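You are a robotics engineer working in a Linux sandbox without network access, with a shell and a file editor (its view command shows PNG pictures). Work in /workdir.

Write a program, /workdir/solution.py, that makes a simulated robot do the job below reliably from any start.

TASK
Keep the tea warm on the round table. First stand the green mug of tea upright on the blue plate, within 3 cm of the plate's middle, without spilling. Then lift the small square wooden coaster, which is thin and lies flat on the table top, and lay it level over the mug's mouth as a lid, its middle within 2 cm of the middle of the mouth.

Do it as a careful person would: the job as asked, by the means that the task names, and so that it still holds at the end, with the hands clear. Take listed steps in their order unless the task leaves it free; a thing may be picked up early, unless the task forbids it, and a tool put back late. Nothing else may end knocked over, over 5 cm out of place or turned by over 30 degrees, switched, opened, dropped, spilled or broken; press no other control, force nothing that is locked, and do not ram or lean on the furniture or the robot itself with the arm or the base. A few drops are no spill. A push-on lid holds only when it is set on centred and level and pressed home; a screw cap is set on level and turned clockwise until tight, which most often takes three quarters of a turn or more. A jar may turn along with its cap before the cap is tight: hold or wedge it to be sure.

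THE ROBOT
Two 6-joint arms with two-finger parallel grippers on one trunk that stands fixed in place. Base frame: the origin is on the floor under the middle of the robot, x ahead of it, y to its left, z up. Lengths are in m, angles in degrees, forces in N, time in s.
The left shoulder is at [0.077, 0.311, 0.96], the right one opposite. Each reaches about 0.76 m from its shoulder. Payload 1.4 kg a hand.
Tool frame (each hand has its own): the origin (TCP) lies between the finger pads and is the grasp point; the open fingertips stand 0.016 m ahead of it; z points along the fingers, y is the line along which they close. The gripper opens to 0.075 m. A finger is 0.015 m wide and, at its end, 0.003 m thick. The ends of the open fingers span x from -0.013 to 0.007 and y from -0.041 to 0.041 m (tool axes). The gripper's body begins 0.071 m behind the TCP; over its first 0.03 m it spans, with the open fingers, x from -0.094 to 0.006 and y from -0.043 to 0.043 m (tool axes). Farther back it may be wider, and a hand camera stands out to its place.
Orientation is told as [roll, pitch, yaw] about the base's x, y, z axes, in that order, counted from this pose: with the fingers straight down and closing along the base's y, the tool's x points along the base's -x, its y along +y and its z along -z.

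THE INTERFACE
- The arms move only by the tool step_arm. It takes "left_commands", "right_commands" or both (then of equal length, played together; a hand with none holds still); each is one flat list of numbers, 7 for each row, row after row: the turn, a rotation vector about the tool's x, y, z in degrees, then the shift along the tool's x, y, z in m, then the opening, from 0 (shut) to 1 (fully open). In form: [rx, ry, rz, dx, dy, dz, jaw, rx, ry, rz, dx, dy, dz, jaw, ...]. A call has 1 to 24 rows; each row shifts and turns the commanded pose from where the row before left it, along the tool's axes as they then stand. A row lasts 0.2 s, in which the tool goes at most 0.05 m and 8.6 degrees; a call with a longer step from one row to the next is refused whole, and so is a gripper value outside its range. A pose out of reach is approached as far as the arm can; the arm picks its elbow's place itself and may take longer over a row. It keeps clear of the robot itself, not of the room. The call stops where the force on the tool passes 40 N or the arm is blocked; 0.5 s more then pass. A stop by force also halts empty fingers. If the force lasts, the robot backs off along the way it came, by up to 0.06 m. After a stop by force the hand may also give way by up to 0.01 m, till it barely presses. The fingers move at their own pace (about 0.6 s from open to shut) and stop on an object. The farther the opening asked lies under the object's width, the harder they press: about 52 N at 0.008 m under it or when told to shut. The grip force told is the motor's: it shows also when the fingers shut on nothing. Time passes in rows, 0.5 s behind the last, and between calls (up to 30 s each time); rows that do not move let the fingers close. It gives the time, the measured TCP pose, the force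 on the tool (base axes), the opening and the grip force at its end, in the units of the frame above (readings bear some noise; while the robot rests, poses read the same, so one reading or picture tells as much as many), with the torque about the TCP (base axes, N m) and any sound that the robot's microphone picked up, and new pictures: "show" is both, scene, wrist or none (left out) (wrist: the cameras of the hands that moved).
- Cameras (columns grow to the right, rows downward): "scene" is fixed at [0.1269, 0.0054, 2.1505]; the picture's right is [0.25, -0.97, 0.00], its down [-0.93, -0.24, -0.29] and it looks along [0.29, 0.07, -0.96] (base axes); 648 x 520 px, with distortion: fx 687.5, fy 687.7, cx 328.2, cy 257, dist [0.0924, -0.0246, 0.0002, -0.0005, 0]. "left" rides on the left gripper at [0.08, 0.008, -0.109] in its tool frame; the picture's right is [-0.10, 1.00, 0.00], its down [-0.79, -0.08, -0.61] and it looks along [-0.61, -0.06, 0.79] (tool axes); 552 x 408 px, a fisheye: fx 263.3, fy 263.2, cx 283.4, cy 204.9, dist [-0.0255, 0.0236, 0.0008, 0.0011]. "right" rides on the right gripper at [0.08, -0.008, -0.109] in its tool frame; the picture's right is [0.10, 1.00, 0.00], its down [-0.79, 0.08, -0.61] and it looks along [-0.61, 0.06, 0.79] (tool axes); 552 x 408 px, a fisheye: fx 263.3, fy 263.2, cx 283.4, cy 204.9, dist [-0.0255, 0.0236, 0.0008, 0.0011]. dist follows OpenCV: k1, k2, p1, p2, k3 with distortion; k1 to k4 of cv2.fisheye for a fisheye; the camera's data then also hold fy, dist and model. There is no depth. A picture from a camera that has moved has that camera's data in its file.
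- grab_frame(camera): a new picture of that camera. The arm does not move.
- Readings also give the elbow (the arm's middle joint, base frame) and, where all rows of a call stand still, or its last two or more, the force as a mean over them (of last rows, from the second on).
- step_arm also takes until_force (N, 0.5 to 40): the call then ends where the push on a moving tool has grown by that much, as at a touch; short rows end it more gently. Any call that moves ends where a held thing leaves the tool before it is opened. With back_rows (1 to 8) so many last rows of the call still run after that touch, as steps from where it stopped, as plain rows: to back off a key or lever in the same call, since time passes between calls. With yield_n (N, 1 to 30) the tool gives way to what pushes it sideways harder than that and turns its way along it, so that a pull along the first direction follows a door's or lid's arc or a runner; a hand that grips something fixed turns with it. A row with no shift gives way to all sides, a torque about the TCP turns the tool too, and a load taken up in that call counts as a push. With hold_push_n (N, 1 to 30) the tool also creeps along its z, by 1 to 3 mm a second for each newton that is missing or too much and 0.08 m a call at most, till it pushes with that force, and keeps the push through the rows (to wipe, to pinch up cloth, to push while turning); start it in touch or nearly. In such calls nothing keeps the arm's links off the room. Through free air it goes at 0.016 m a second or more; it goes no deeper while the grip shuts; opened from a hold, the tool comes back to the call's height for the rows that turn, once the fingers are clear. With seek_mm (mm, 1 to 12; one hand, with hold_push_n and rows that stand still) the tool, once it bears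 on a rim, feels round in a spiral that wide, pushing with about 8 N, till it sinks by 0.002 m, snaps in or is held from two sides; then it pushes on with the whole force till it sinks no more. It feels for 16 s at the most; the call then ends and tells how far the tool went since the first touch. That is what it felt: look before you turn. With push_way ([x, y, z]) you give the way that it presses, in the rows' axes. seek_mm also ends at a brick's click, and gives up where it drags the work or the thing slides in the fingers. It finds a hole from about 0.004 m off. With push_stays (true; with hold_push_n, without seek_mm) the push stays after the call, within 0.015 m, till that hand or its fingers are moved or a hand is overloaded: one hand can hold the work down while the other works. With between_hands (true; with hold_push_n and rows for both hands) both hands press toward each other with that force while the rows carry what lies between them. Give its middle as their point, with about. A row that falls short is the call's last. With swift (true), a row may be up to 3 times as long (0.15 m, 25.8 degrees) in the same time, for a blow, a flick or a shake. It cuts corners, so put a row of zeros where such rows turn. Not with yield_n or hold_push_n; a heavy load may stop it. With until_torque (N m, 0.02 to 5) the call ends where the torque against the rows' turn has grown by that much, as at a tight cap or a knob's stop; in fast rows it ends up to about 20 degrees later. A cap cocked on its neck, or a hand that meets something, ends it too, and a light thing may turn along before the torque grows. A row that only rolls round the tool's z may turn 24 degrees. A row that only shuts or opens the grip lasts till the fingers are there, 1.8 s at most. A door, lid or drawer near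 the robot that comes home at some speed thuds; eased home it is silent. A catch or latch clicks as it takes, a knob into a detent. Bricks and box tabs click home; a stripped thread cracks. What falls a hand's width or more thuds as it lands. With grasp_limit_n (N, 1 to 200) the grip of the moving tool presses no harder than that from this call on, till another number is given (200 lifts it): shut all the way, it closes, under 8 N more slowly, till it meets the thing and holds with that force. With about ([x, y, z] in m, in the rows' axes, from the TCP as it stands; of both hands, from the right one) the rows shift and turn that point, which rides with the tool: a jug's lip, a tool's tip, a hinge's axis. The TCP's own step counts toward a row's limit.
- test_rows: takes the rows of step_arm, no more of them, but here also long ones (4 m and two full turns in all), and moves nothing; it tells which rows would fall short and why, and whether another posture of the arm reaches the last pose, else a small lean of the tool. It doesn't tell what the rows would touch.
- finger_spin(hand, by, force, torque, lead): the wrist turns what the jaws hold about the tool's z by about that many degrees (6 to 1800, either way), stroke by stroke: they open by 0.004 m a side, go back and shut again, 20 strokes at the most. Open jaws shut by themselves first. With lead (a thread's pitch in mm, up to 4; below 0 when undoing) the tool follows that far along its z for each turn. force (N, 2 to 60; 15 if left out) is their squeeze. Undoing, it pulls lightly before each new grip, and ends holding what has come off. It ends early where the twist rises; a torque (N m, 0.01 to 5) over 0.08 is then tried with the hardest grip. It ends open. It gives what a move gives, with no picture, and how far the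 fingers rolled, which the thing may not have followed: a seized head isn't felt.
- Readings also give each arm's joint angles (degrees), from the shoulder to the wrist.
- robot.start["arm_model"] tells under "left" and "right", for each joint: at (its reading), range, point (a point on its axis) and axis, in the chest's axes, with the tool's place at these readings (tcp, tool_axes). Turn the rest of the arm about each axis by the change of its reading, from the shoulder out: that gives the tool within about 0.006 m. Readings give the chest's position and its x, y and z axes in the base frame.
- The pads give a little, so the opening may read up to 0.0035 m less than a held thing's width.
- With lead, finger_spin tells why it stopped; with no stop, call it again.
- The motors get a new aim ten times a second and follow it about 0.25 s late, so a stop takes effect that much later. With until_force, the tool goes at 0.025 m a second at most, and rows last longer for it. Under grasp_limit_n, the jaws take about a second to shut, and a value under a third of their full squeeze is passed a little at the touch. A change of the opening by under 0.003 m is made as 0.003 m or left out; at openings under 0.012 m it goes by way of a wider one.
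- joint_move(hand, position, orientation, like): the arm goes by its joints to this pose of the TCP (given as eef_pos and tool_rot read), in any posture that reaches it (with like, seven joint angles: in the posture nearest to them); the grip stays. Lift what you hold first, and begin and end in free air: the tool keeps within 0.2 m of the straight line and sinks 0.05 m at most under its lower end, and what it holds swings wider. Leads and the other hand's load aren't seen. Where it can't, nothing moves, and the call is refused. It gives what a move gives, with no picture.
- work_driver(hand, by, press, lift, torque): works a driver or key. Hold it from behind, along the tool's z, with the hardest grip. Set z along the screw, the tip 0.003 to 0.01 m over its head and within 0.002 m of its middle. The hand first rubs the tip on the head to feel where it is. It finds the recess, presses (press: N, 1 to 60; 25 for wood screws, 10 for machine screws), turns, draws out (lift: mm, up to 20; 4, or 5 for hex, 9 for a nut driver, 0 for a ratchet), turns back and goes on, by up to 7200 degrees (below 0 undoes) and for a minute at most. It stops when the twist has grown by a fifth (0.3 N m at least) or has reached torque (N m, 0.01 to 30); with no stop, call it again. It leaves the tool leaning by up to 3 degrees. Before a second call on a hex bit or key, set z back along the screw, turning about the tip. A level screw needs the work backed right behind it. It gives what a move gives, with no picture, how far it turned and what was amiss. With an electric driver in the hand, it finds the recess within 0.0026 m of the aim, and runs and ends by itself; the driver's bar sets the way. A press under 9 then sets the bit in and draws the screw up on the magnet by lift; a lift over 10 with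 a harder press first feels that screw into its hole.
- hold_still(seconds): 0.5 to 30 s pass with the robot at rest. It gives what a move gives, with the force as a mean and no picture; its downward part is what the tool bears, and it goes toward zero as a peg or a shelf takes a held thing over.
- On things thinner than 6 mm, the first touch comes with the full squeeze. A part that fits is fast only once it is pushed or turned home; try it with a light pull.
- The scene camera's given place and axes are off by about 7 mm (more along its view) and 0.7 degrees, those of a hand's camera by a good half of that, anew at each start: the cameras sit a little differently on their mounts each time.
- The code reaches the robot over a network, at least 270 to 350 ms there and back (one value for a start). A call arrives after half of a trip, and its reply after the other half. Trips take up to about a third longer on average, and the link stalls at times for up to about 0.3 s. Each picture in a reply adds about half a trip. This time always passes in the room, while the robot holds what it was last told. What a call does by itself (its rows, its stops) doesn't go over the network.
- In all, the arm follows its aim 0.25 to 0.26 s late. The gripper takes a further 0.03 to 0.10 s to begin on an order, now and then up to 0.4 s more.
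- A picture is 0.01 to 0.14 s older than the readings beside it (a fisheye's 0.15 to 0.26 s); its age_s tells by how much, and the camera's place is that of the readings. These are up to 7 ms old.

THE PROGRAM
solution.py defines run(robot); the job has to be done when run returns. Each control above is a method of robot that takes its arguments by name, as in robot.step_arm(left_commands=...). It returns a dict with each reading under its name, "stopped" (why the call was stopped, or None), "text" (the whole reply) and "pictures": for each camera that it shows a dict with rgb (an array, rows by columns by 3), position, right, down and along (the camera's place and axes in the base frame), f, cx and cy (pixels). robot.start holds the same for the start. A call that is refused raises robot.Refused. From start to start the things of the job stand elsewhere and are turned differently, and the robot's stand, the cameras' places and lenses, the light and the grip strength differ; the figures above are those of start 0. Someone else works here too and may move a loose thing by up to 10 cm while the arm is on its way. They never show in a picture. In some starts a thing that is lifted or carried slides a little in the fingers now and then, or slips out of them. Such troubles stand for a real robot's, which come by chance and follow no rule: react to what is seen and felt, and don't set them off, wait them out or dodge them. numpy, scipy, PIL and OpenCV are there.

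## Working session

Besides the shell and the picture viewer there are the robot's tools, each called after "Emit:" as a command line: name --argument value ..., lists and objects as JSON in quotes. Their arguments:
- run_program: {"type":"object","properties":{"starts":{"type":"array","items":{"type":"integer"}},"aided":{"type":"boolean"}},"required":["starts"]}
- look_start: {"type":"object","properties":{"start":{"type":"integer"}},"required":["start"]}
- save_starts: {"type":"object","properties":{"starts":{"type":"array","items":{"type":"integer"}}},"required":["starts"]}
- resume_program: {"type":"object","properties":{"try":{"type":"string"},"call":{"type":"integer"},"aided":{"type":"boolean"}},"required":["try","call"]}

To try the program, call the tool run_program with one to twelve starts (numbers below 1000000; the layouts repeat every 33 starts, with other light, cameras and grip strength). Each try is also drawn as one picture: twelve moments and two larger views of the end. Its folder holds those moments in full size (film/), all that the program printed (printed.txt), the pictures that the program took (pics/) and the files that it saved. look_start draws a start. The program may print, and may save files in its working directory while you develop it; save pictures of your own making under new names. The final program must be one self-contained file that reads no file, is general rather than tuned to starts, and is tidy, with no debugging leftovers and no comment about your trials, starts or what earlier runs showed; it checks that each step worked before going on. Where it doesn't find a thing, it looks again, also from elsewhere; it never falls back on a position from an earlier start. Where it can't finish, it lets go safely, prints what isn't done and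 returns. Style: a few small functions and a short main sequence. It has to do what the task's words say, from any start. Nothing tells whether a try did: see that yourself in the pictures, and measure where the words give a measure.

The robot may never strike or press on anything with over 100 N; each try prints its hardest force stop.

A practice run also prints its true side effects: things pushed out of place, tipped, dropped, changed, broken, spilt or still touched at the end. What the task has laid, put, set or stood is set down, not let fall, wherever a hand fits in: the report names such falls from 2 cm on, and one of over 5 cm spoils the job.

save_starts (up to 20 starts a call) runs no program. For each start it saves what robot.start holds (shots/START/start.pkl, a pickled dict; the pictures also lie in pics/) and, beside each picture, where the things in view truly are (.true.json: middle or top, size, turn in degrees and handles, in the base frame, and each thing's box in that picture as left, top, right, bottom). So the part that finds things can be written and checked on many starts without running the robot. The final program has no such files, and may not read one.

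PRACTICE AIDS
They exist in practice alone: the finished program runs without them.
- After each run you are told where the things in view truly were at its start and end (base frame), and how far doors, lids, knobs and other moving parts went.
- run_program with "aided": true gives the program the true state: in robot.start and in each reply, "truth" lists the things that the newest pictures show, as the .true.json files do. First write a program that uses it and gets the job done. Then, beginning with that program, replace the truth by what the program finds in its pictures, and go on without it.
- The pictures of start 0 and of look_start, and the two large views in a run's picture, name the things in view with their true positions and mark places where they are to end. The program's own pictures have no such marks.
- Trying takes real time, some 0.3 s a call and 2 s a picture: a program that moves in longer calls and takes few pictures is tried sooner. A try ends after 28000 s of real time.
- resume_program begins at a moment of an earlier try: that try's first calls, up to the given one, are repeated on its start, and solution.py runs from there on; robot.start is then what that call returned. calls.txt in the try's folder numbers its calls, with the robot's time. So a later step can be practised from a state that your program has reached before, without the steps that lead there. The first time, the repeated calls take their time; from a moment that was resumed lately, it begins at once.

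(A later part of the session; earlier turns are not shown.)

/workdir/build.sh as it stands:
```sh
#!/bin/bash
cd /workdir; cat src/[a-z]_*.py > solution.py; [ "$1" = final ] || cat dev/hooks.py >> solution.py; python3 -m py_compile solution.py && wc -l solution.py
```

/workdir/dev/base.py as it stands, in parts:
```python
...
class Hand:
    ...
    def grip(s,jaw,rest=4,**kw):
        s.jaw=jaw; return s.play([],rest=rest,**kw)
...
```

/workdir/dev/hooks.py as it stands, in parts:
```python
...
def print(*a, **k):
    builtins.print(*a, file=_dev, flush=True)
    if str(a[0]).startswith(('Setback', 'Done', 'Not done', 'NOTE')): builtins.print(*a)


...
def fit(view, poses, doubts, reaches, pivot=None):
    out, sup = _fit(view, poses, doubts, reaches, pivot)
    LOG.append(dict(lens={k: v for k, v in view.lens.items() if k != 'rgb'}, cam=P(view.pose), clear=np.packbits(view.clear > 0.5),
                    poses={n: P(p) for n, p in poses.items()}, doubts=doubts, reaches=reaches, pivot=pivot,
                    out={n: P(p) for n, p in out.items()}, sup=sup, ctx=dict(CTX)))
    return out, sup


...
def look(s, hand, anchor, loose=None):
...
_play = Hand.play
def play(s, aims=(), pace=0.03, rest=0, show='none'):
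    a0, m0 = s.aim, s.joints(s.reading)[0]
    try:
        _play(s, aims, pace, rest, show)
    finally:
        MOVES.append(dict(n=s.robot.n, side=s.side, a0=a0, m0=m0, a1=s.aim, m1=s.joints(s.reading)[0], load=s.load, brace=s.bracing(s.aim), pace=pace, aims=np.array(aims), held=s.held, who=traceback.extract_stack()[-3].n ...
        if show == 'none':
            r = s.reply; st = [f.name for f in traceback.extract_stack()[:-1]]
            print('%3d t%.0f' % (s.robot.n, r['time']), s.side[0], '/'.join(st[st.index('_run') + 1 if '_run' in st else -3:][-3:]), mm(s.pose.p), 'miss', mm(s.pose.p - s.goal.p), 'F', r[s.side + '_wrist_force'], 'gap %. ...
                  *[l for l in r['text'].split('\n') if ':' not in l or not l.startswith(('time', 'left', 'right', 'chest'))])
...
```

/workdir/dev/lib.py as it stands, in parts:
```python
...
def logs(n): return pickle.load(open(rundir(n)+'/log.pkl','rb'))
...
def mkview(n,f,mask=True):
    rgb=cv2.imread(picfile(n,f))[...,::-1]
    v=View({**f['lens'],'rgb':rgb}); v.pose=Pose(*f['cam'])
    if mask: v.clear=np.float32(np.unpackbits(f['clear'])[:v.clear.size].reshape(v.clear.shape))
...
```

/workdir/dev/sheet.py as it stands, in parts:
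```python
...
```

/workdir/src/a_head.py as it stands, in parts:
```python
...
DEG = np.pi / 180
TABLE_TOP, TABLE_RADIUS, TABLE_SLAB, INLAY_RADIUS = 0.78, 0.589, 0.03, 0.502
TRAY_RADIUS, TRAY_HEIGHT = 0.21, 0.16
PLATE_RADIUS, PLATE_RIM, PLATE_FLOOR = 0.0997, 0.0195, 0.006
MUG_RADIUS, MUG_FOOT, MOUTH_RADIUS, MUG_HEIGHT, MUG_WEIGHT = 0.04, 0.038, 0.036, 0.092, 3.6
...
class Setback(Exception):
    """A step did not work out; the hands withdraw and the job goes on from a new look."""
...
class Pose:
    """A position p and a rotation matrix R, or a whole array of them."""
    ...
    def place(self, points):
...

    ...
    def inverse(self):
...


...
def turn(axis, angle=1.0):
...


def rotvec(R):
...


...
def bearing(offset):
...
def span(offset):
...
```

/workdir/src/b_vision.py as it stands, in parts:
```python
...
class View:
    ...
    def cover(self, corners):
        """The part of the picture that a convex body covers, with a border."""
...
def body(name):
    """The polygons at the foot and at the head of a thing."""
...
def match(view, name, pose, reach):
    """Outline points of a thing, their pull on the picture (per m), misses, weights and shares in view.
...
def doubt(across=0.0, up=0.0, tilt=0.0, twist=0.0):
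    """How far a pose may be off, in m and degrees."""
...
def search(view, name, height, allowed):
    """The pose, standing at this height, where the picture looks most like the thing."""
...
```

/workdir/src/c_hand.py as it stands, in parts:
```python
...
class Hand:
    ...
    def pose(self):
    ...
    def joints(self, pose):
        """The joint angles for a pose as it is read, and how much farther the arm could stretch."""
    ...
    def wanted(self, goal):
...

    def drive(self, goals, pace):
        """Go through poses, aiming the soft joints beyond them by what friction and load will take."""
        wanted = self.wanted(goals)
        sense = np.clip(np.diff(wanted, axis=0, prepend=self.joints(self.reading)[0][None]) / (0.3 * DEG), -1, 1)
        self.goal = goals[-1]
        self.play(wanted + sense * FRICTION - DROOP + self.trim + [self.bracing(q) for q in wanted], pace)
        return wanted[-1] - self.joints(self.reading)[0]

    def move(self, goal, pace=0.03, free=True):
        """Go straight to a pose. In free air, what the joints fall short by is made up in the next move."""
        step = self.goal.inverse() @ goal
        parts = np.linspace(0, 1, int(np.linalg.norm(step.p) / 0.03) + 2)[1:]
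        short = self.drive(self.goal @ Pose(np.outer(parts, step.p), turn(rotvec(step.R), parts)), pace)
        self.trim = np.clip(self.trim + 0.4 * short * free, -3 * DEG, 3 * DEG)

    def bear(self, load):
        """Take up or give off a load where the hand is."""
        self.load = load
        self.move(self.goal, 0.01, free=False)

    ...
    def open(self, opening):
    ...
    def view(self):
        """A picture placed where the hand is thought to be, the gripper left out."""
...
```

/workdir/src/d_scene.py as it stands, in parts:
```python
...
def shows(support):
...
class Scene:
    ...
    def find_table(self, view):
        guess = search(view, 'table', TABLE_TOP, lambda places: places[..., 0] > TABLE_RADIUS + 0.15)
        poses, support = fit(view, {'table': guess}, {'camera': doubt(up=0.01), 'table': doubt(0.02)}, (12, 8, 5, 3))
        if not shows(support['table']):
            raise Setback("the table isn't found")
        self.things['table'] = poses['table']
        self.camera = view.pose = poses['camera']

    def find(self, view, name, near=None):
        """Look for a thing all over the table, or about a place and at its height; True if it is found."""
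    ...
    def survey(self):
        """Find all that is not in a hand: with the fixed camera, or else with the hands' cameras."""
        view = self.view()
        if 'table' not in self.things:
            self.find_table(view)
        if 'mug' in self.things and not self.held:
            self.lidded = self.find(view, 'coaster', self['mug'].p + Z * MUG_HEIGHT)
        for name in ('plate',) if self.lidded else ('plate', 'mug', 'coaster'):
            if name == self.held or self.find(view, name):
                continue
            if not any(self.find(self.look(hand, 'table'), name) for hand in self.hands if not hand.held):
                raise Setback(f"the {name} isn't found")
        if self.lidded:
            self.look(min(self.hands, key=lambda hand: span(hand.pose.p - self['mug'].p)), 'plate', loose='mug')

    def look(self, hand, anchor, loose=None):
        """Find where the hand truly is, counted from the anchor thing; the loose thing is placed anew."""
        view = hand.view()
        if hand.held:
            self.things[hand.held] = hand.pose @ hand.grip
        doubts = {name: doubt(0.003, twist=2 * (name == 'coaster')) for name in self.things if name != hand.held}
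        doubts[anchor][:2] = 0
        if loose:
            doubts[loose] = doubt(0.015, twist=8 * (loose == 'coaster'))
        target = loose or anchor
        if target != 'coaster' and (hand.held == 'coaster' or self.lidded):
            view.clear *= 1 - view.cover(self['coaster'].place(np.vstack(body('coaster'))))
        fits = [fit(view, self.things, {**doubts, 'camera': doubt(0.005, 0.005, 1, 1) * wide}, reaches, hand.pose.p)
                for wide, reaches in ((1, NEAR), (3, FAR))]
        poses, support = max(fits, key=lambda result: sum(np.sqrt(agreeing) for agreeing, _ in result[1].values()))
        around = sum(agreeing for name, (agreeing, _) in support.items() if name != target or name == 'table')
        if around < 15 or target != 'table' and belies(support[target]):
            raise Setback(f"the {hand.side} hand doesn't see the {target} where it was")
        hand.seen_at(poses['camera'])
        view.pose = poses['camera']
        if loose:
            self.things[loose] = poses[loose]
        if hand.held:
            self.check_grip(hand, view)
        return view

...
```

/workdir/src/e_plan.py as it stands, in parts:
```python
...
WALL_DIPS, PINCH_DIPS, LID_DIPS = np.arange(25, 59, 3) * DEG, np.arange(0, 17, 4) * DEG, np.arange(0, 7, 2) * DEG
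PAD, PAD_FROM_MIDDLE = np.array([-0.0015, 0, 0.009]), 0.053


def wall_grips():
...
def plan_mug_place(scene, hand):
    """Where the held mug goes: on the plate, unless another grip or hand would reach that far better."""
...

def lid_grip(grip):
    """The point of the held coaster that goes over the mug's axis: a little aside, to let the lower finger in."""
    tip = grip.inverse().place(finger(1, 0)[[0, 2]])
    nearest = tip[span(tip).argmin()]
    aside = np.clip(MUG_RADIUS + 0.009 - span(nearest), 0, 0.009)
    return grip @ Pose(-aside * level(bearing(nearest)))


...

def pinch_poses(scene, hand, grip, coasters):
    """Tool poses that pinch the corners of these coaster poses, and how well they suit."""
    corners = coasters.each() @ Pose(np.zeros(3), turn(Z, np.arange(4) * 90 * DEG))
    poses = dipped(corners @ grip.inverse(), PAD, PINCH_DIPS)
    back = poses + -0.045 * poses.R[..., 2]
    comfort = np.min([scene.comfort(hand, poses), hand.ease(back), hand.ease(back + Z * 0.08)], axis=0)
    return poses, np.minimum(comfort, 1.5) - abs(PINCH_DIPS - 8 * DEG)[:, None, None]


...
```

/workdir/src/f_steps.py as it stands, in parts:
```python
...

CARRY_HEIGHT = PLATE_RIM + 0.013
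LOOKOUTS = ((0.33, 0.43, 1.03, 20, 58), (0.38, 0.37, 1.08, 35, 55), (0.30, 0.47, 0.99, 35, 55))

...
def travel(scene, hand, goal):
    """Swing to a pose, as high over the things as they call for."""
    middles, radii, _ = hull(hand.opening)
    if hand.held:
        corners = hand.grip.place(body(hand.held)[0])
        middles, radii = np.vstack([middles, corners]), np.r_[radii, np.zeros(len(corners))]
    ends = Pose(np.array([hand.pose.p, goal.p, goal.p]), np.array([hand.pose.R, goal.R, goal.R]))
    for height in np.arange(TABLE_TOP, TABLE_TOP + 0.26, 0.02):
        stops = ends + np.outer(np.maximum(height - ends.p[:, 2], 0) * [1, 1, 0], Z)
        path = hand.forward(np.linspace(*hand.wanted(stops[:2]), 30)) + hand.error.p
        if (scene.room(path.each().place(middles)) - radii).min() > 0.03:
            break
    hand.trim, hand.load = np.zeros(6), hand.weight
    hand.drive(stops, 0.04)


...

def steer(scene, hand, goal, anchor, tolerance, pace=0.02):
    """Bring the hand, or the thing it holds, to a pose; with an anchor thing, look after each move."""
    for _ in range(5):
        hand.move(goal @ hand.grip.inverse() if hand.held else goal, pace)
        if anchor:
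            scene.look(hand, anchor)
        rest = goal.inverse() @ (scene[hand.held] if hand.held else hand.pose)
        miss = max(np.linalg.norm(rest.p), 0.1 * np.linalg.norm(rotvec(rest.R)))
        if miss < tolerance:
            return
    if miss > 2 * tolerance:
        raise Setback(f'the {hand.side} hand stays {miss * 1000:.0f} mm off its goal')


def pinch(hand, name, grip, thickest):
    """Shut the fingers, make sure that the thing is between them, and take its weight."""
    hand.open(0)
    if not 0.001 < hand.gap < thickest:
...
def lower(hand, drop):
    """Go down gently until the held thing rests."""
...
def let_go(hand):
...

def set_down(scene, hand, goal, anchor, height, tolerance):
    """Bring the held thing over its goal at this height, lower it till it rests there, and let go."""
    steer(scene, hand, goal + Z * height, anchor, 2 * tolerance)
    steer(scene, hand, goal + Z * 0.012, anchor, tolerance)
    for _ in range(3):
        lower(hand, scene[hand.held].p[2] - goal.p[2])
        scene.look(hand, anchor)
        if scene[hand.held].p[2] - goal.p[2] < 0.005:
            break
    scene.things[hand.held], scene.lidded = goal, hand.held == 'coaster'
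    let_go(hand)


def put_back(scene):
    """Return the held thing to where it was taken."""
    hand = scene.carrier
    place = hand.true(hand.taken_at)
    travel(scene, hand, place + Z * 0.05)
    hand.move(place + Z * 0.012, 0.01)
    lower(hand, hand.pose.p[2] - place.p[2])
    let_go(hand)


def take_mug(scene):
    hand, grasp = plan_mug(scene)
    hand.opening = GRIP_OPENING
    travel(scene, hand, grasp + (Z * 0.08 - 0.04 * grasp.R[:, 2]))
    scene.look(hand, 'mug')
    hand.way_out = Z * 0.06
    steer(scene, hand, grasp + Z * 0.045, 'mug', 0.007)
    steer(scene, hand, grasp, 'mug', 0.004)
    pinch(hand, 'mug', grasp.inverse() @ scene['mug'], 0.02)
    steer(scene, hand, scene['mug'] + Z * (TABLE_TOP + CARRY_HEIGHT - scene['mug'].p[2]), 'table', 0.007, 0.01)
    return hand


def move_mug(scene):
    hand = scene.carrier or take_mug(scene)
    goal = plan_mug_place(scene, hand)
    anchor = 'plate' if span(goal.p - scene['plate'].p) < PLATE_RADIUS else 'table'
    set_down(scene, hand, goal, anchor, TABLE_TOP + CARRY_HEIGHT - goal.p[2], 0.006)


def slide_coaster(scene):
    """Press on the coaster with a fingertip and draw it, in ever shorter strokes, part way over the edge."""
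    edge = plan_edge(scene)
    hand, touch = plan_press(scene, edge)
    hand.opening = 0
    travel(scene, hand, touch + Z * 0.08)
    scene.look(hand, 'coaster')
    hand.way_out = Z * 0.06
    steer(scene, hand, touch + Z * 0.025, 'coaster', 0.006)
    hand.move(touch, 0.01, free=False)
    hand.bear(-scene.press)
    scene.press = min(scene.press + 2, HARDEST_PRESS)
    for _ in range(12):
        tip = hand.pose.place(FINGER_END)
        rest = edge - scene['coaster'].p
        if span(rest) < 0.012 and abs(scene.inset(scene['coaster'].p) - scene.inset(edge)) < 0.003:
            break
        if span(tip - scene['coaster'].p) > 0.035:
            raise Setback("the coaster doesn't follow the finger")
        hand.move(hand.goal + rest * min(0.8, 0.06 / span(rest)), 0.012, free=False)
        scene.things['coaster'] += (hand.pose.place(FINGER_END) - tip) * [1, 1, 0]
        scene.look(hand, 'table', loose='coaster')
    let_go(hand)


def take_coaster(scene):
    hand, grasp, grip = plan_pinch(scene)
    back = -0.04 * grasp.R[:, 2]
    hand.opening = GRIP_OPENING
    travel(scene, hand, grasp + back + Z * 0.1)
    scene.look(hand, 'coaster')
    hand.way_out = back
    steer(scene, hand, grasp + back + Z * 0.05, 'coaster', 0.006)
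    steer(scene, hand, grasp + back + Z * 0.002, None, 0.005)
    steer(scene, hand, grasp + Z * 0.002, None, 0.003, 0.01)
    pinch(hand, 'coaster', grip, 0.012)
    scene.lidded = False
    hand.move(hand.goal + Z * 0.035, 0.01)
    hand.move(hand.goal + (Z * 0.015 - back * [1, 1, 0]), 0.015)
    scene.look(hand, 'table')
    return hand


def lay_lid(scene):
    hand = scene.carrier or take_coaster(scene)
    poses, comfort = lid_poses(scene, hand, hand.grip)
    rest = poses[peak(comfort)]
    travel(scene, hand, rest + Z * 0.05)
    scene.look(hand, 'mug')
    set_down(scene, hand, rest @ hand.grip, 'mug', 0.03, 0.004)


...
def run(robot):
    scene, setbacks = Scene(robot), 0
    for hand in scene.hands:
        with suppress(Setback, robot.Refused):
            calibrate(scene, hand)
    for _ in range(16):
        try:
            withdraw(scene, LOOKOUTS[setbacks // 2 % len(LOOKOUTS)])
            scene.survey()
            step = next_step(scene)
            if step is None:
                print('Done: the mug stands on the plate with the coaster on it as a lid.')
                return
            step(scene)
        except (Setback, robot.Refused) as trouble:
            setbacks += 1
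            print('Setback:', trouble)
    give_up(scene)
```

```bash
cd /workdir; cut -c1-300 runs/019_start18/dev.txt | sed -n 7,42p
```

```text
SURVEY {'table': ([978, -5, 780], 0), 'plate': ([507, -29, 780], 0), 'mug': ([578, 234, 780], -90), 'coaster': ([577, -243, 780], 66)} inset 123 t274/324 p88/88 m32/34 c51/56
TRUTH {'green mug': ([0.562, 0.2, 0.826], -90.0, 0), 'waffle plate': ([0.491, -0.047, 0.786], 0.0, None), 'wooden coaster': ([0.562, -0.262, 0.783], 156.0, 0)}
  8 t19 l take_mug/travel/drive [559 270 973] miss [-1 -1  2] F [-4.2, 1.5, -1.0] gap 0.0400 trim [0. 0. 0. 0. 0. 0.]  q [ -3.2  31.1 -20.4 137.   -1.    1.7]
   look 009_left mug err [14 16 -1] [ 1.1 -0.4  0.6] chg [14 16 -1] miss [13 16  2] [ 1.2 -0.8  0.4] t158/238 p41/41 m109/127 c16/16|t158/238 p41/41 m110/127 c16/16  
 10 t22 l steer/move/drive [581 270 903] miss [0 1 1] F [0.6, -0.4, 1.7] gap 0.0400 trim [0. 0. 0. 0. 0. 0.]  q [ -4.8  35.  -10.9 123.9  -1.2   0.4]
   look 011_left mug err [15 17  0] [ 1.1 -0.4  0.6] chg [1 1 1] miss [1 2 2] [ 0.3 -0.1 -0.1] t156/195 p37/37 m111/137 c11/11|t156/195 p37/37 m111/137 c11/11  
 12 t26 l steer/move/drive [581 271 858] miss [0 2 1] F [4.2, -0.7, 1.6] gap 0.0400 trim [-0.   0.1 -0.1  0.1 -0.1 -0.1]  q [ -4.7  37.6  -4.3 114.9  -1.5   0.3]
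   look 013_left mug err [15 17  1] [ 1.2 -0.2  0.7] chg [0 0 0] miss [0 2 1] [ 0.1 -0.  -0.1] t148/177 p31/30 m84/111 c7/7|t148/177 p31/30 m84/111 c7/7  
 14 t29 l pinch/pinch/open [582 271 858] miss [0 2 1] F [1.6, 0.0, 2.4] gap 0.0074 trim [-0.1  0.2 -0.2  0.1  0.  -0.3]  q [ -4.8  37.6  -4.4 114.8  -1.2   0.3]
 15 t30 l pinch/pinch/relax [582 272 859] miss [0 1 0] F [1.8, -0.4, -0.7] gap 0.0074 trim [0. 0. 0. 0. 0. 0.]  q [ -4.8  37.6  -4.2 114.7  -1.    0.3]
 16 t32 l bear/move/drive [582 273 860] miss [0 1 1] F [-5.8, 0.8, -4.0] gap 0.0074 trim [0. 0. 0. 0. 0. 0.]  q [ -4.6  37.4  -4.3 114.8  -1.2   0.3]
NOTE dip 58 gap 0.0074
 17 t34 l steer/move/drive [580 271 888] miss [-1  2 -2] F [4.4, 0.4, -5.9] gap 0.0074 trim [0. 0. 0. 0. 0. 0.]  q [ -4.8  35.6  -8.1 120.9  -1.2   0.2]
   look 018_left table err [11 16 -2] [ 1.4 -0.1  1.1] chg [-3 -1 -3] miss [-4  1 -4] [0.5 0.3 0.4] t157/199 p35/35 c10/10|t158/199 p35/35 c10/9|m80/96|m80/97 held [574 233 808] tilt [-0.3  1. ] grip [ 40 -38  65] 
 19 t40 l steer/move/drive [530  21 891] miss [ 7 17  1] F [-9.0, 9.6, -6.6] gap 0.0043 trim [-0.  -0.  -0.1 -0.  -0.1 -0.1]  q [-34.8  45.7 -26.5 130.1   8.8  -7.3]
   look 020_left plate err [11 16 -2] [ 1.4 -0.1  1.1] chg [0 0 0] miss [ 5 13  1] [ 2.5 -0.9  1.4] t106/187 p0/54 c22/41|t105/188 p0/54 c22/42 held [514 -12 812] tilt [-0.9 -2.5] grip [ 40 -38  65] 
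Setback: the left hand doesn't see the plate where it was
 21 t44 l withdraw/travel/drive [575 273 904] miss [-4  2 -2] F [-5.1, 0.7, -4.3] gap 0.0040 trim [0. 0. 0. 0. 0. 0.]  q [ -4.7  34.7 -11.2 125.5  -0.6   0.4]
SURVEY {'table': ([978, -5, 780], 0), 'plate': ([466, -128, 780], 0), 'mug': ([514, -12, 812], -109), 'coaster': ([577, -243, 780], 66)} inset 123 p87/87 c38/56
TRUTH {'green mug': ([0.566, 0.207, 0.854], -79.0, 4), 'waffle plate': ([0.45, -0.147, 0.786], -5.0, None), 'wooden coaster': ([0.562, -0.262, 0.783], 156.0, 0)}
 23 t49 l steer/move/drive [480  83 892] miss [1 3 2] F [-3.9, 4.1, -3.2] gap 0.0031 trim [0. 0. 0. 0. 0. 0.]  q [-30.8  27.3   3.3 118.1   5.5  -8.4]
   look 024_left table err [14 20  1] [ 1.5 -0.9  0.6] chg [3 4 3] miss [4 7 5] [ 0.3 -0.9 -0.2] t173/248 p74/82 c24/41|t173/249 p74/82 c24/41|m27/99|m85/117 held [477  63 788] tilt [-2.9 -6.2] grip [ 53 -29  92] 
 25 t52 l steer/move/drive [473  81 912] miss [-3 -2 -4] F [-1.8, -0.2, -6.4] gap 0.0031 trim [-0.1  0.1  0.  -0.1 -0.1 -0.1]  q [-29.5  25.5   1.7 121.9  -1.3 -10.6]
   look 026_left table err [12 17  0] [ 1.7 -0.8  0.2] chg [-2 -3 -2] miss [-5 -4 -6] [ 0.5  1.  -1. ] t157/239 p61/73 c23/35|t157/239 p61/73 c23/35|m94/117|m94/117 held [459  45 805] tilt [ 0.8 -1.7] grip [ 54 -27  93] 
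 27 t55 l steer/move/drive [475  83 896] miss [-1  0  0] F [4.8, -2.4, -3.0] gap 0.0031 trim [-0.  -0.1  0.1 -0.3  0.  -0.2]  q [-28.4  25.5   5.6 116.7  -2.1 -10.9]
   look 028_left table err [13 18  0] [ 1.6 -0.8  0.4] chg [1 0 0] miss [0 0 0] [0.3 0.  0.1] t157/226 p65/76 c24/40|t158/226 p65/76 c24/40|m90/117|m90/117 held [466  48 792] tilt [-0.2 -0.7] grip [ 54 -27  93] 
 29 t58 l lower/move/drive [476  83 887] miss [ 0 -1  3] F [-0.6, 1.1, -0.7] gap 0.0031 trim [ 0.  -0.1  0.1 -0.4 -0.1 -0.2]  q [-28.5  26.1   7.2 114.3  -1.9 -11.1]
 30 t60 l bear/move/drive [476  85 886] miss [0 1 2] F [1.8, -1.6, 2.9] gap 0.0031 trim [ 0.  -0.1  0.1 -0.4 -0.1 -0.2]  q [-28.3  26.1   7.3 114.3  -1.9 -10.9]
   look 031_left table err [13 17  1] [ 1.5 -0.9  0.3] chg [0 0 1] miss [1 0 3] [-0.2 -0.3  0.1] t157/220 p66/76 c23/40|t155/219 p66/76 c23/40|m85/117|m85/117 held [468  47 783] tilt [-0.5  0. ] grip [ 53 -28  94] 
 32 t62 l set_down/let_go/relax [476  84 888] miss [0 0 0] F [-0.4, 0.0, -0.5] gap 0.0031 trim [0. 0. 0. 0. 0. 0.]  q [-28.4  26.1   7.3 114.4  -1.8 -10.8]
 33 t65 l set_down/let_go/open [476  84 888] miss [0 0 0] F [0.9, 1.2, -0.2] gap 0.0403 trim [0. 0. 0. 0. 0. 0.]  q [-28.4  26.1   7.3 114.3  -1.8 -10.9]
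 34 t67 l let_go/move/drive [477  84 950] miss [1 0 2] F [-3.0, 1.9, -3.9] gap 0.0403 trim [0. 0. 0. 0. 0. 0.]  q [-28.3  22.8  -2.3 126.8  -2.1 -10.9]
 35 t71 l withdraw/travel/drive [ 331  431 1032] miss [1 1 2] F [0.2, 0.0, 0.4] gap 0.0403 trim [0. 0. 0. 0. 0. 0.]  q [ 32.2  -9.7  13.3 156.1 -25.3  47.6]
   look 037_left plate err [10 18  2] [1.2 0.2 0.2] chg [-4  1  1] miss [-2  1  3] [ 0.5  0.5 -0. ] t151/259 p21/21 m25/25 c0/0|t149/259 p21/21 m25/25 c0/0  inset 76.6
SURVEY {'table': ([978, -5, 780], 0), 'plate': ([466, -128, 780], 0), 'mug': ([468, 44, 780], -105), 'coaster': ([461, 15, 872], -2)} inset 71 c22/52 p87/87 t151/259 p21/21 m25/25 c0/0 t149/259 p21/21 m25/25 c0/0
TRUTH {'green mug': ([0.453, 0.011, 0.826], -92.0, 0), 'waffle plate': ([0.45, -0.147, 0.786], -5.0, None), 'wooden coaster': ([0.562, -0.262, 0.783], 156.0, 0)}
```

View /workdir/runs/019_start18/film.png

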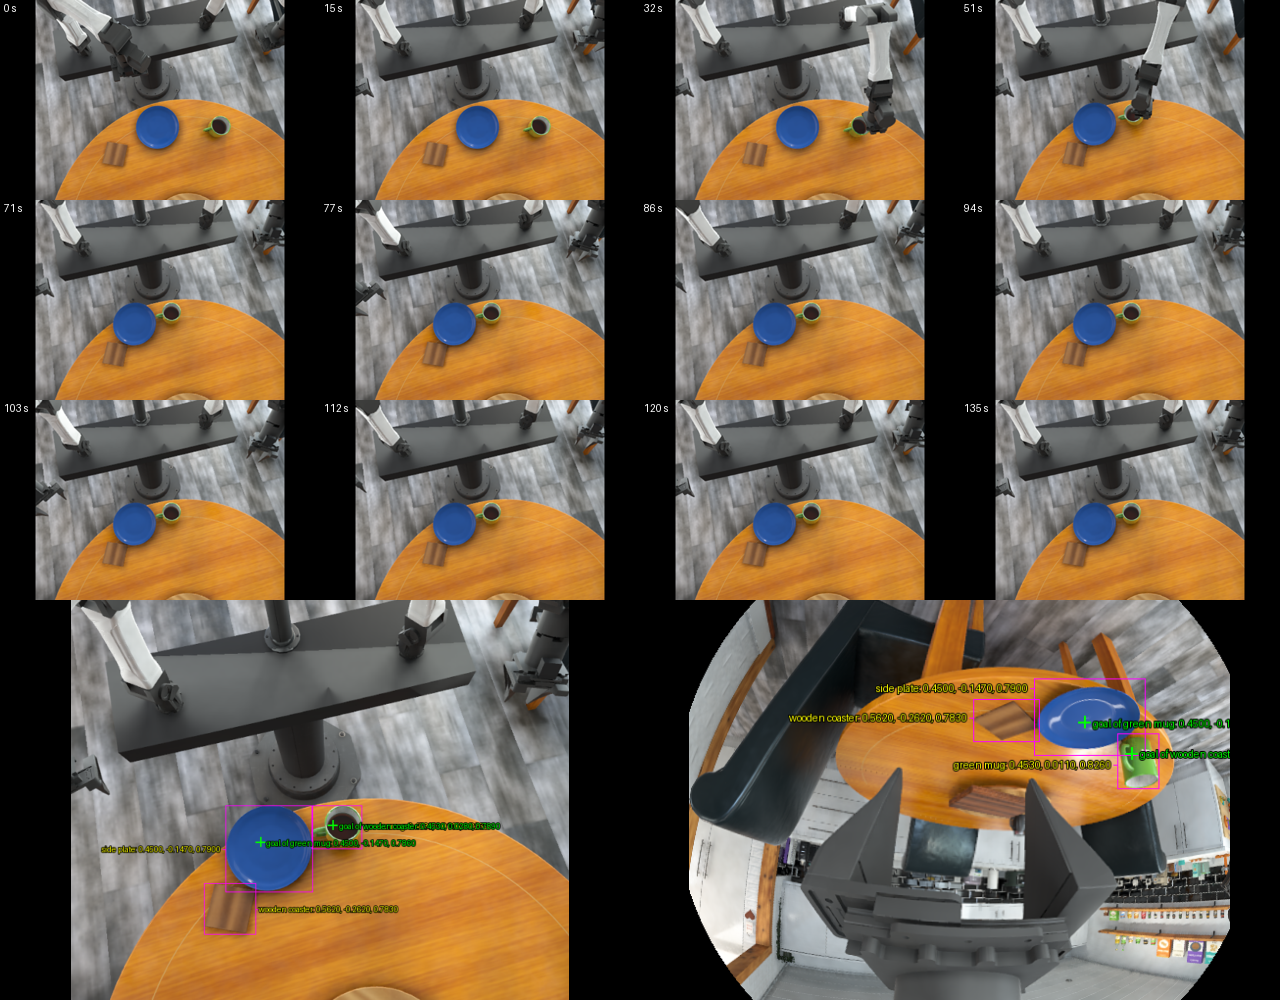

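```bash
cd /workdir; python3 - <<'E'
import glob,re,os
for d in sorted(glob.glob('runs/01[5-9]_*')):
    f=d+'/dev.txt' if os.path.exists(d+'/dev.txt') else d+'/printed.txt'
    L=open(f).read().split('\n'); holds=[];cur=None
    for l in L:
        m=re.match(r' *(\d+) t(\d+) (\w) (\S+) .* gap ([\d.]+)',l)
        if m:
            g=float(m[5])*1000
            if m[4].endswith('pinch/open'): cur=[]; holds.append(cur)
            if cur is not None:
                if g>30 or 'let_go' in m[4]: cur=None
                else: cur.append('%.1f'%g)
        m=re.search(r'grip \[ *(-?\d+) +(-?\d+) +(-?\d+)\]',l)
        if m and cur is not None: cur.append(tuple(map(int,m.groups())))
    for h in holds:
        gs=[float(x) for x in h if isinstance(x,str)]; gr=[x for x in h if not isinstance(x,str)]
        dg=max([max(abs(a-b) for a,b in zip(x,gr[0])) for x in gr] or [0])
        if max(gs)-min(gs)>0.55 or dg>4: print(d[5:],' '.join(str(x).replace(' ','') for x in h))
E
```

```text
015_start0 4.9 4.6 4.6 4.6 4.6 (9,-2,64) 4.6 (10,-2,56) 4.6 (11,-2,57) 4.6 (11,-2,57) 4.6 (11,-2,57)
015_start1 7.7 7.7 7.7 7.7 (68,-39,47) 7.7 (67,-39,47) 6.6 (66,-38,51) 6.6 (66,-38,51) 6.6 (66,-38,51) 6.6 6.6 (66,-38,51)
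015_start1 5.0 4.6 4.6 6.1 4.5 (23,-1,66) 4.5 (23,-2,57) 4.5 (22,-2,57) 4.5 (22,-2,57) 4.5 (22,-2,58)
015_start19 7.4 7.4 7.0 6.8 (82,-35,38) 6.8 6.8 (84,-37,42) 6.8 (83,-37,42) 6.8 (83,-37,42) 6.8 6.8 (83,-37,42)
015_start19 5.3 4.6 4.6 4.6 4.6 (-1,-1,70) 4.6 (1,-1,61) 4.6 (2,-1,61) 4.6 (2,-1,61) 4.6 (2,-1,61)
015_start3 4.7 4.7 4.7 4.7 4.7 (-49,-1,54) 4.7 (-43,0,44) 4.7 (-44,0,44) 4.7 (-44,0,44) 4.7 (-44,0,44)
017_start11 4.8 4.5 4.5 4.5 4.5 (-24,-2,60) 4.5 (-25,-3,54) 4.5 (-24,-3,54) 4.5 (-25,-3,54) 4.5 (-24,-3,54)
017_start16 4.9 4.6 4.6 4.6 4.6 (25,-2,59) 4.6 (26,-2,52) 4.6 (26,-2,52) 4.6 (26,-2,53) 4.6 (27,-2,52)
017_start17 4.8 4.4 4.4 4.4 4.4 (-36,-1,46) 4.4 (-39,-1,38) 4.4 (-39,-1,38) 4.4 (-39,-1,37) 4.4 (-39,-1,38) 4.4 (-39,-1,37) 4.4 (-38,-1,37)
017_start18 8.1 8.1 8.1 8.1 (51,-37,59) 0.0
017_start18 4.7 4.7 4.7 4.7 4.7 (-46,-2,46) 4.7 (-42,-2,44) 4.7 (-40,-2,43) 4.7 (-40,-2,43) 4.7 (-40,-2,43)
017_start20 8.2 8.2 8.2 8.2 (63,-37,51) 7.2 (61,-37,52) 7.2 (61,-37,52) 7.2 (61,-37,52) 7.2 7.2 (61,-37,53)
017_start20 4.8 4.6 4.6 4.6 4.6 (-31,-2,59) 4.6 (-27,-2,49) 4.6 (-28,-2,49) 4.6 (-27,-2,49) 4.6 (-27,-2,49) 4.6 (-27,-2,50)
017_start24 4.7 4.7 4.7 4.7 4.7 (-40,2,48) 4.7 (-38,2,39) 4.7 (-37,2,38) 4.7 (-37,2,39) 4.7 (-37,2,39) 4.7 (-37,2,38) 4.7 (-37,2,40)
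017_start26 8.6 8.6 8.6 8.6 (62,-36,51) 8.6 (62,-36,51) 7.9 (60,-35,57) 7.9 (60,-35,57) 7.9 (60,-35,58) 7.9 (60,-35,58) 7.9 7.9 (60,-35,58)
017_start26 4.6 4.6 4.6 4.6 4.6 (28,-3,51) 4.6 (31,-3,46) 4.6 (31,-3,44) 4.6 (31,-3,47) 4.6 (32,-3,47)
017_start28 4.9 4.6 4.6 4.6 4.6 (-58,-4,41) 4.6 (-47,-4,39) 4.6 (-45,-4,38) 4.6 (-45,-4,39) 4.6 (-46,-4,39)
017_start31 8.2 8.2 8.2 0.0
017_start7 8.5 8.5 8.5 8.3 (51,-34,60) 8.3 (51,-34,60) 7.6 (47,-35,63) 7.6 (47,-35,63) 7.6 (47,-35,63) 7.6 7.6 (47,-35,63)
017_start7 4.8 4.6 4.6 4.6 4.6 (-35,-1,57) 4.6 (-27,0,51) 4.6 (-27,0,51) 4.6 (-26,0,50) 4.6 (-26,0,50) 4.6 (-26,0,50) 4.6 (-27,0,50)
017_start9 7.0 7.0 7.0 7.0 (56,-38,64) 7.0 (56,-38,62) 7.0 (57,-38,63) 7.0 (56,-39,64) 7.0 (52,-37,57) 7.0 (52,-38,58) 7.0 (52,-38,58) 7.0 (52,-38,58) 7.0 6.9 (51,-38,58)
017_start9 6.7 6.7 6.7 6.0 (80,-33,44) 6.0 (79,-33,44) 6.0 (79,-33,45) 6.0 (79,-33,45) 6.0 (79,-33,45) 6.0 6.0 (79,-33,45)
017_start9 4.8 4.6 4.5 4.5 4.5 (2,-2,65) 4.5 (2,-3,57) 4.5 (2,-3,57) 4.5 (3,-3,57) 4.5 (3,-3,57) 4.5 (3,-3,58)
018_start10 6.2 6.2 6.2 6.1 (72,-32,54) 5.9 (72,-32,55) 4.8 (69,-31,60) 4.8 (69,-31,61) 4.8 (68,-31,61) 4.8 4.8 (69,-31,61)
018_start12 7.8 7.8 7.8 7.8 (54,-36,60) 7.8 (54,-36,60) 0.0
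018_start12 5.0 4.6 4.6 4.6 4.6 (-41,0,50) 4.6 (-41,-1,45) 4.6 (-42,-1,45) 4.5 (-41,-1,45) 4.5 (-41,-1,44) 4.5 (-41,-1,44)
018_start13 4.6 4.6 4.6 4.6 4.6 (-31,-3,57) 4.6 (-22,-2,52) 4.6 (-22,-2,53) 4.6 (-22,-2,52) 4.6 (-22,-2,52)
018_start14 8.6 8.6 8.6 8.5 (67,-34,52) 8.5 (67,-34,52) 7.7 (65,-34,54) 7.7 (64,-35,56) 7.7 7.7 (64,-35,56)
018_start14 4.7 4.6 4.6 4.6 4.6 (-7,-3,64) 4.6 (8,-2,60) 4.6 (8,-2,60) 4.6 (8,-2,60) 4.6 (8,-2,60) 4.6 (8,-2,60)
018_start15 4.9 4.7 4.7 4.7 4.7 (-24,-4,52) 4.7 (-14,-4,57) 4.7 (-15,-4,58) 4.7 (-14,-4,58) 4.7 (-14,-4,58)
018_start18 7.7 7.7 7.7 7.7 (54,-37,61) 7.7 (53,-37,61) 7.7 (53,-36,61) 7.7 (53,-36,61) 7.1 7.1 (51,-38,63)
018_start29 5.0 4.6 4.6 4.6 4.6 (20,-3,58) 4.6 (23,-2,52) 4.6 (23,-2,52) 4.6 (24,-2,53) 4.6 (24,-2,53) 4.6 (24,-2,53)
018_start31 7.9 8.0 8.0 0.0
018_start31 7.1 7.1 7.0 0.0
018_start31 5.8 5.8 5.6 3.5 (80,-34,51) 3.5 (80,-34,51) 3.5 (80,-33,52) 3.5 (79,-33,52) 3.5 3.5 (80,-33,52)
018_start31 4.8 4.7 4.7 4.6 4.6 (-20,-2,59) 4.6 (-18,-2,52) 4.6 (-19,-2,51) 4.6 (-18,-2,51) 4.6 (-18,-2,51)
018_start4 4.9 4.6 4.6 4.6 4.6 (-7,-2,67) 4.6 (2,-2,58) 4.6 (1,-2,59) 4.6 (2,-2,59) 4.6 (2,-2,59)
018_start5 4.6 4.6 4.6 4.6 4.6 (-41,-1,58) 4.6 (-36,-1,54) 4.6 (-36,-1,54) 4.6 (-35,-1,54) 4.6 (-35,-1,54)
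018_start6 4.8 4.5 4.5 4.5 4.5 (-40,-2,45) 4.5 (-37,-2,38) 4.5 (-37,-2,37) 4.5 (-37,-2,37) 4.5 (-38,-2,38)
018_start8 4.7 4.7 4.7 4.7 4.7 (-34,-4,53) 4.7 (-25,-4,49) 4.7 (-24,-4,48) 4.7 (-24,-4,48) 4.7 (-25,-4,49)
019_start18 7.4 7.4 7.4 7.4 (40,-38,65) 4.3 (40,-38,65) 4.0 3.1 (53,-29,92) 3.1 (54,-27,93) 3.1 (54,-27,93) 3.1 3.1 (53,-28,94)
019_start31 8.5 8.5 8.5 8.5 (52,-35,55) 8.5 (52,-35,55) 0.0
019_start31 8.9 8.9 8.8 0.0
019_start31 8.4 8.4 8.4 0.0
019_start31 8.3 8.3 8.3 8.3 (78,-36,42) 7.9 (78,-35,45) 7.3 (79,-36,49) 7.3 (79,-35,49) 7.3 7.2 (79,-35,49)
```

```bash
cd /workdir; cat > dev/t23.py <<'E'
exec(open('dev/lib.py').read())
import os
rows=[]
for d in sorted(glob.glob('runs/01[6-9]_*')):
    n=d[5:8]+'_'+d.split('start')[1]
    L=logs(n); cam=None; mug=None; seen=set(); plate=table=None
    for i,f in enumerate(L):
        if not f['lens']['file'].endswith('scene') or f['ctx']: continue
        if 'table' in f['out']: cam=Pose(*f['out']['camera']); table=Pose(*f['out']['table']); continue
        if 'plate' in f['out']: plate=Pose(*f['out']['plate'])
        if 'mug' in f['out'] and shows(f['sup']['mug']): mug=Pose(*f['out']['mug'])
        if 'plate' in f['out'] and mug is not None and span(mug.p-plate.p)<0.03 and f['lens']['file'] not in seen:
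            seen.add(f['lens']['file'])
            v=mkview(n,f,False); v.pose=cam
            g=search(v,'mug',TABLE_TOP,lambda p:(span(p-table.p)<TABLE_RADIUS)&(span(p-table.p)>TRAY_RADIUS))
            if span(g.p-plate.p)<PLATE_RADIUS: g+=Z*PLATE_FLOOR
            _,s=fit(v,{'mug':g},{'mug':doubt(0.01)},(6,4,3,3))
            g=search(v,'coaster',mug.p[2]+MUG_HEIGHT,lambda p:span(p-mug.p)<0.04)
            _,c=fit(v,{'coaster':g},{'coaster':doubt(0.01,twist=5)},(6,4,3,3))
            rows.append((round(s['mug'][0]/max(s['mug'][1],1),2),round(c['coaster'][0]/c['coaster'][1],2),n))
print(' '.join('%.2f/%.2f'%r[:2] for r in sorted(rows)))
E
python3 dev/t23.py
```

```text
Traceback (most recent call last):
  File "/workdir/dev/t23.py", line 6, in <module>
    L=logs(n); cam=None; mug=None; seen=set(); plate=table=None
  File "<string>", line 8, in logs
FileNotFoundError: [Errno 2] No such file or directory: '/workdir/runs/016_start10/log.pkl'
```

```bash
cd /workdir; sed -i "s|    L=logs(n); cam|    if not os.path.exists(d+'/log.pkl'): continue\n    L=logs(n); cam|; s|01\[6-9\]|01[7-9]|" dev/t23.py; python3 dev/t23.py; df -h /workdir | tail -1
```

```text
0.00/0.99 0.00/0.99 0.00/1.00 0.00/1.00 0.00/1.00 0.00/1.00 0.00/1.00 0.00/1.00 0.00/1.00 0.00/1.01 0.00/1.01 0.00/1.05 0.12/1.00 0.12/1.03 0.13/1.01 0.14/1.01 0.18/1.01 0.18/1.04 0.19/0.99 0.21/1.05 0.22/0.97 0.23/0.98 0.24/1.01 0.61/0.18 0.63/0.19 0.64/0.15 0.71/0.13 0.74/0.15 0.78/0.17 0.78/0.17 0.78/0.18 0.80/0.18 0.80/0.22 0.82/0.18 0.82/0.18 0.86/0.18 0.86/0.18 0.87/0.16 0.87/0.16 0.87/0.17 0.88/0.09 0.88/0.16 0.89/0.12 0.89/0.14 0.89/0.15 0.89/0.15 0.89/0.15 0.89/0.16 0.89/0.16 0.89/0.16 0.89/0.16 0.89/0.17 0.89/0.17 0.90/0.15 0.92/0.15 0.94/0.19 0.95/0.03 0.95/0.04 0.95/0.04 0.95/0.05 0.95/0.05 0.95/0.05 0.95/0.23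 0.95/0.24 0.96/0.05 0.96/0.05 0.96/0.12 0.96/0.15 0.97/0.05 0.97/0.05 0.97/0.21 0.98/0.03 0.98/0.05 0.98/0.05 0.98/0.07 0.98/0.16
/dev/vda        252G  2.6G   79G   4% /
```

```bash
cd /workdir; python3 - <<'E'
def sub(f,a,b):
    s=open(f).read(); assert s.count(a)==1,(f,a,s.count(a)); open(f,'w').write(s.replace(a,b))
c,d,e,f='src/c_hand.py','src/d_scene.py','src/e_plan.py','src/f_steps.py'
sub(c,'''    def drive(self, goals, pace):
        """Go through poses, aiming the soft joints beyond them by what friction and load will take."""
''','''    def drive(self, goals, pace, learn=True):
        """Go through poses, aiming the soft joints beyond them by what friction and load will take.

        In free air the hand can learn what the joints still fall short by, and make up for it in the next move.
        """
''')
sub(c,'''        return wanted[-1] - self.joints(self.reading)[0]

    def move(self, goal, pace=0.03, free=True):
        """Go straight to a pose. In free air, what the joints fall short by is made up in the next move."""
''','''        if learn:
            self.trim = np.clip(self.trim + 0.4 * (wanted[-1] - self.joints(self.reading)[0]), -3 * DEG, 3 * DEG)

    def move(self, goal, pace=0.03, learn=True):
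        """Go straight to a pose."""
''')
sub(c,'''        short = self.drive(self.goal @ Pose(np.outer(parts, step.p), turn(rotvec(step.R), parts)), pace)
        self.trim = np.clip(self.trim + 0.4 * short * free, -3 * DEG, 3 * DEG)
''','''        self.drive(self.goal @ Pose(np.outer(parts, step.p), turn(rotvec(step.R), parts)), pace, learn)
''')
for g in (c,f):
    s=open(g).read().replace('free=False','learn=False'); open(g,'w').write(s)
sub(d,'''        if 'mug' in self.things and not self.held:
            self.lidded = self.find(view, 'coaster', self['mug'].p + Z * MUG_HEIGHT)
''','''        mouth_hidden = 'mug' in self.things and not self.held and not self.find(view, 'mug')
        self.lidded = mouth_hidden and self.find(view, 'coaster', self['mug'].p + Z * MUG_HEIGHT)
''')
sub(d,'''        target = loose or anchor
        if target != 'coaster' and (hand.held == 'coaster' or self.lidded):
            view.clear *= 1 - view.cover(self['coaster'].place(np.vstack(body('coaster'))))
''','''        target, screen, clear = loose or anchor, hand.held or self.lidded and 'coaster', view.clear
        if screen and screen != target:
            view.clear = clear * (1 - view.cover(self[screen].place(np.vstack(body(screen)))))
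''')
sub(d,'''        view.pose = poses['camera']
        if loose:''','''        view.pose, view.clear = poses['camera'], clear
        if loose:''')
sub(e,'''def lid_grip(grip):''','''def plan_carry(scene, start, goal):
    """Poses for the mug on its way, just clear of the table and the plate, so that a slip is a short fall."""
    way, twist = start.p - goal.p, bearing(goal.R.T @ start.R[:, 0])
    left = np.r_[1, np.arange(0, max(span(way) - 0.02, 0.01), 0.05)[::-1] / span(way)]
    places = goal.p + np.outer(left, way)
    under = np.interp(span(places - scene['plate'].p), (0, 0.05, BESIDE_PLATE, 0.2), (PLATE_FLOOR, PLATE_RIM, PLATE_RIM, 0))
    places[:, 2] = TABLE_TOP + under + CLEARANCE
    return Pose(places, goal.R @ turn(Z, left * twist))


def lid_grip(grip):''')
sub(e,'''PAD, PAD_FROM_MIDDLE = np.array([-0.0015, 0, 0.009]), 0.053
''','''PAD, PAD_FROM_MIDDLE = np.array([-0.0015, 0, 0.009]), 0.053
CLEARANCE, BESIDE_PLATE = 0.012, PLATE_RADIUS + MUG_RADIUS + 0.01
''')
sub(f,"CARRY_HEIGHT = PLATE_RIM + 0.013\n","")
sub(f,"    hand.drive(stops, 0.04)\n","    hand.drive(stops, 0.04, learn=False)\n")
s=open(f).read()
a=s.index('def steer'); b=s.index('def pinch')
s=s[:a]+'''def steer(scene, hand, goal, anchor, tolerance, pace=0.02):
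    """Bring the hand, or the thing it holds, to a pose; with an anchor thing, look after each move."""
    def miss():
        rest = goal.inverse() @ (hand.pose @ hand.grip if hand.held else hand.pose)
        return max(np.linalg.norm(rest.p), 0.1 * np.linalg.norm(rotvec(rest.R)))

    for _ in range(5):
        if miss() < tolerance:
            return
        hand.move(goal @ hand.grip.inverse() if hand.held else goal, pace)
        if anchor:
            scene.look(hand, anchor)
    if miss() > 2 * tolerance:
        raise Setback(f'the {hand.side} hand stays {miss() * 1000:.0f} mm off its goal')


'''+s[b:]
a=s.index('def set_down'); b=s.index('def put_back')
s=s[:a]+'''def set_down(scene, hand, height, anchor):
    """Lower the held thing till it is seen to rest at this height, and let go."""
    for _ in range(3):
        lower(hand, scene[hand.held].p[2] - height)
        scene.look(hand, anchor)
        if scene[hand.held].p[2] - height < 0.005:
            break
    let_go(hand)


'''+s[b:]
a=s.index("    steer(scene, hand, scene['mug'] + Z * (TABLE_TOP + CARRY"); b=s.index('def slide_coaster')
s=s[:a]+'''    return hand


def move_mug(scene):
    """Carry the mug, with halts to check the grip. If it slides in the fingers, set it down to be taken anew."""
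    hand = scene.carrier or take_mug(scene)
    goal, firm = plan_mug_place(scene, hand), hand.gap
    way = plan_carry(scene, hand.pose @ hand.grip, goal)
    over_table, first = span(way.p - scene['plate'].p) >= BESIDE_PLATE, 0
    for halt in sorted({0, *np.flatnonzero(over_table), len(way.p) - 1}):
        hand.drive(way[first:halt + 1] @ hand.grip.inverse(), 0.02)
        scene.look(hand, 'plate')
        if over_table[halt] and hand.gap < firm - 0.0015:
            return set_down(scene, hand, TABLE_TOP, 'plate')
        steer(scene, hand, way[halt], 'plate', 0.006)
        first = halt + 1
    set_down(scene, hand, goal.p[2], 'plate')


'''+s[b:]
s=s.replace("    scene.lidded = False\n","")
s=s.replace('''    set_down(scene, hand, rest @ hand.grip, 'mug', 0.03, 0.004)
''','''    goal = rest @ hand.grip
    steer(scene, hand, goal + Z * 0.03, 'mug', 0.008)
    steer(scene, hand, goal + Z * CLEARANCE, 'mug', 0.004)
    set_down(scene, hand, goal.p[2], 'mug')
''')
s=s.replace("for _ in range(16):","for _ in range(24):")
open(f,'w').write(s)
E
sed -i 's/def play(s, aims/def play(s, aims/' dev/hooks.py; ./build.sh; sed -n '/def lay_lid/,/^def withdraw/p' src/f_steps.py
```

```text
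1178 solution.py
def lay_lid(scene):
    hand = scene.carrier or take_coaster(scene)
    poses, comfort = lid_poses(scene, hand, hand.grip)
    rest = poses[peak(comfort)]
    travel(scene, hand, rest + Z * 0.05)
    scene.look(hand, 'mug')
    goal = rest @ hand.grip
    steer(scene, hand, goal + Z * 0.03, 'mug', 0.008)
    steer(scene, hand, goal + Z * CLEARANCE, 'mug', 0.004)
    set_down(scene, hand, goal.p[2], 'mug')


def withdraw(scene, lookout):
```

```bash
cd /workdir; sed -i "s/        if over_table\[halt\] and hand.gap < firm - 0.0015:/        if halt > 0 and over_table[halt] and hand.gap < firm - 0.0015:/" src/f_steps.py; ./build.sh
cat > dev/rep.py <<'E'
"""summary of a batch from dev.txt"""
import sys,glob,re
for d in sorted(glob.glob('/workdir/runs/%03d_*'%int(sys.argv[1]))):
    L=open(d+'/dev.txt').read().split('\n')
    z=[]; gap=None; last=None
    for l in L:
        m=re.search(r'gap ([\d.]+)',l)
        if m: gap=float(m[1])*1000
        m=re.search(r'held \[ *(-?\d+) +(-?\d+) +(\d+)\]',l)
        if m:
            if last is None or abs(gap-last)>0.35: z.append('g%.1f'%gap); last=gap
            z.append(str(int(m[3])-780))
        m=re.search(r'inset (-?[\d.]+)$',l)
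        if m and ' table ' in l: z.append('i'+m[1].split('.')[0])
        if l.startswith('Setback'): z.append('['+l[9:]+']')
        if l.startswith('NOTE'): z.append('<'+l[5:]+'>'); last=gap
        if l.startswith('SURVEY'): z.append('|')
        if l.startswith(('Done','Not')): z.append(l[:8])
    print(d[18:],' '.join(z))
E
sed -i "s/'Done', 'Not done', 'NOTE'/'Not done'/" dev/hooks.py; ./build.sh
```

```text
1178 solution.py
1178 solution.py
```

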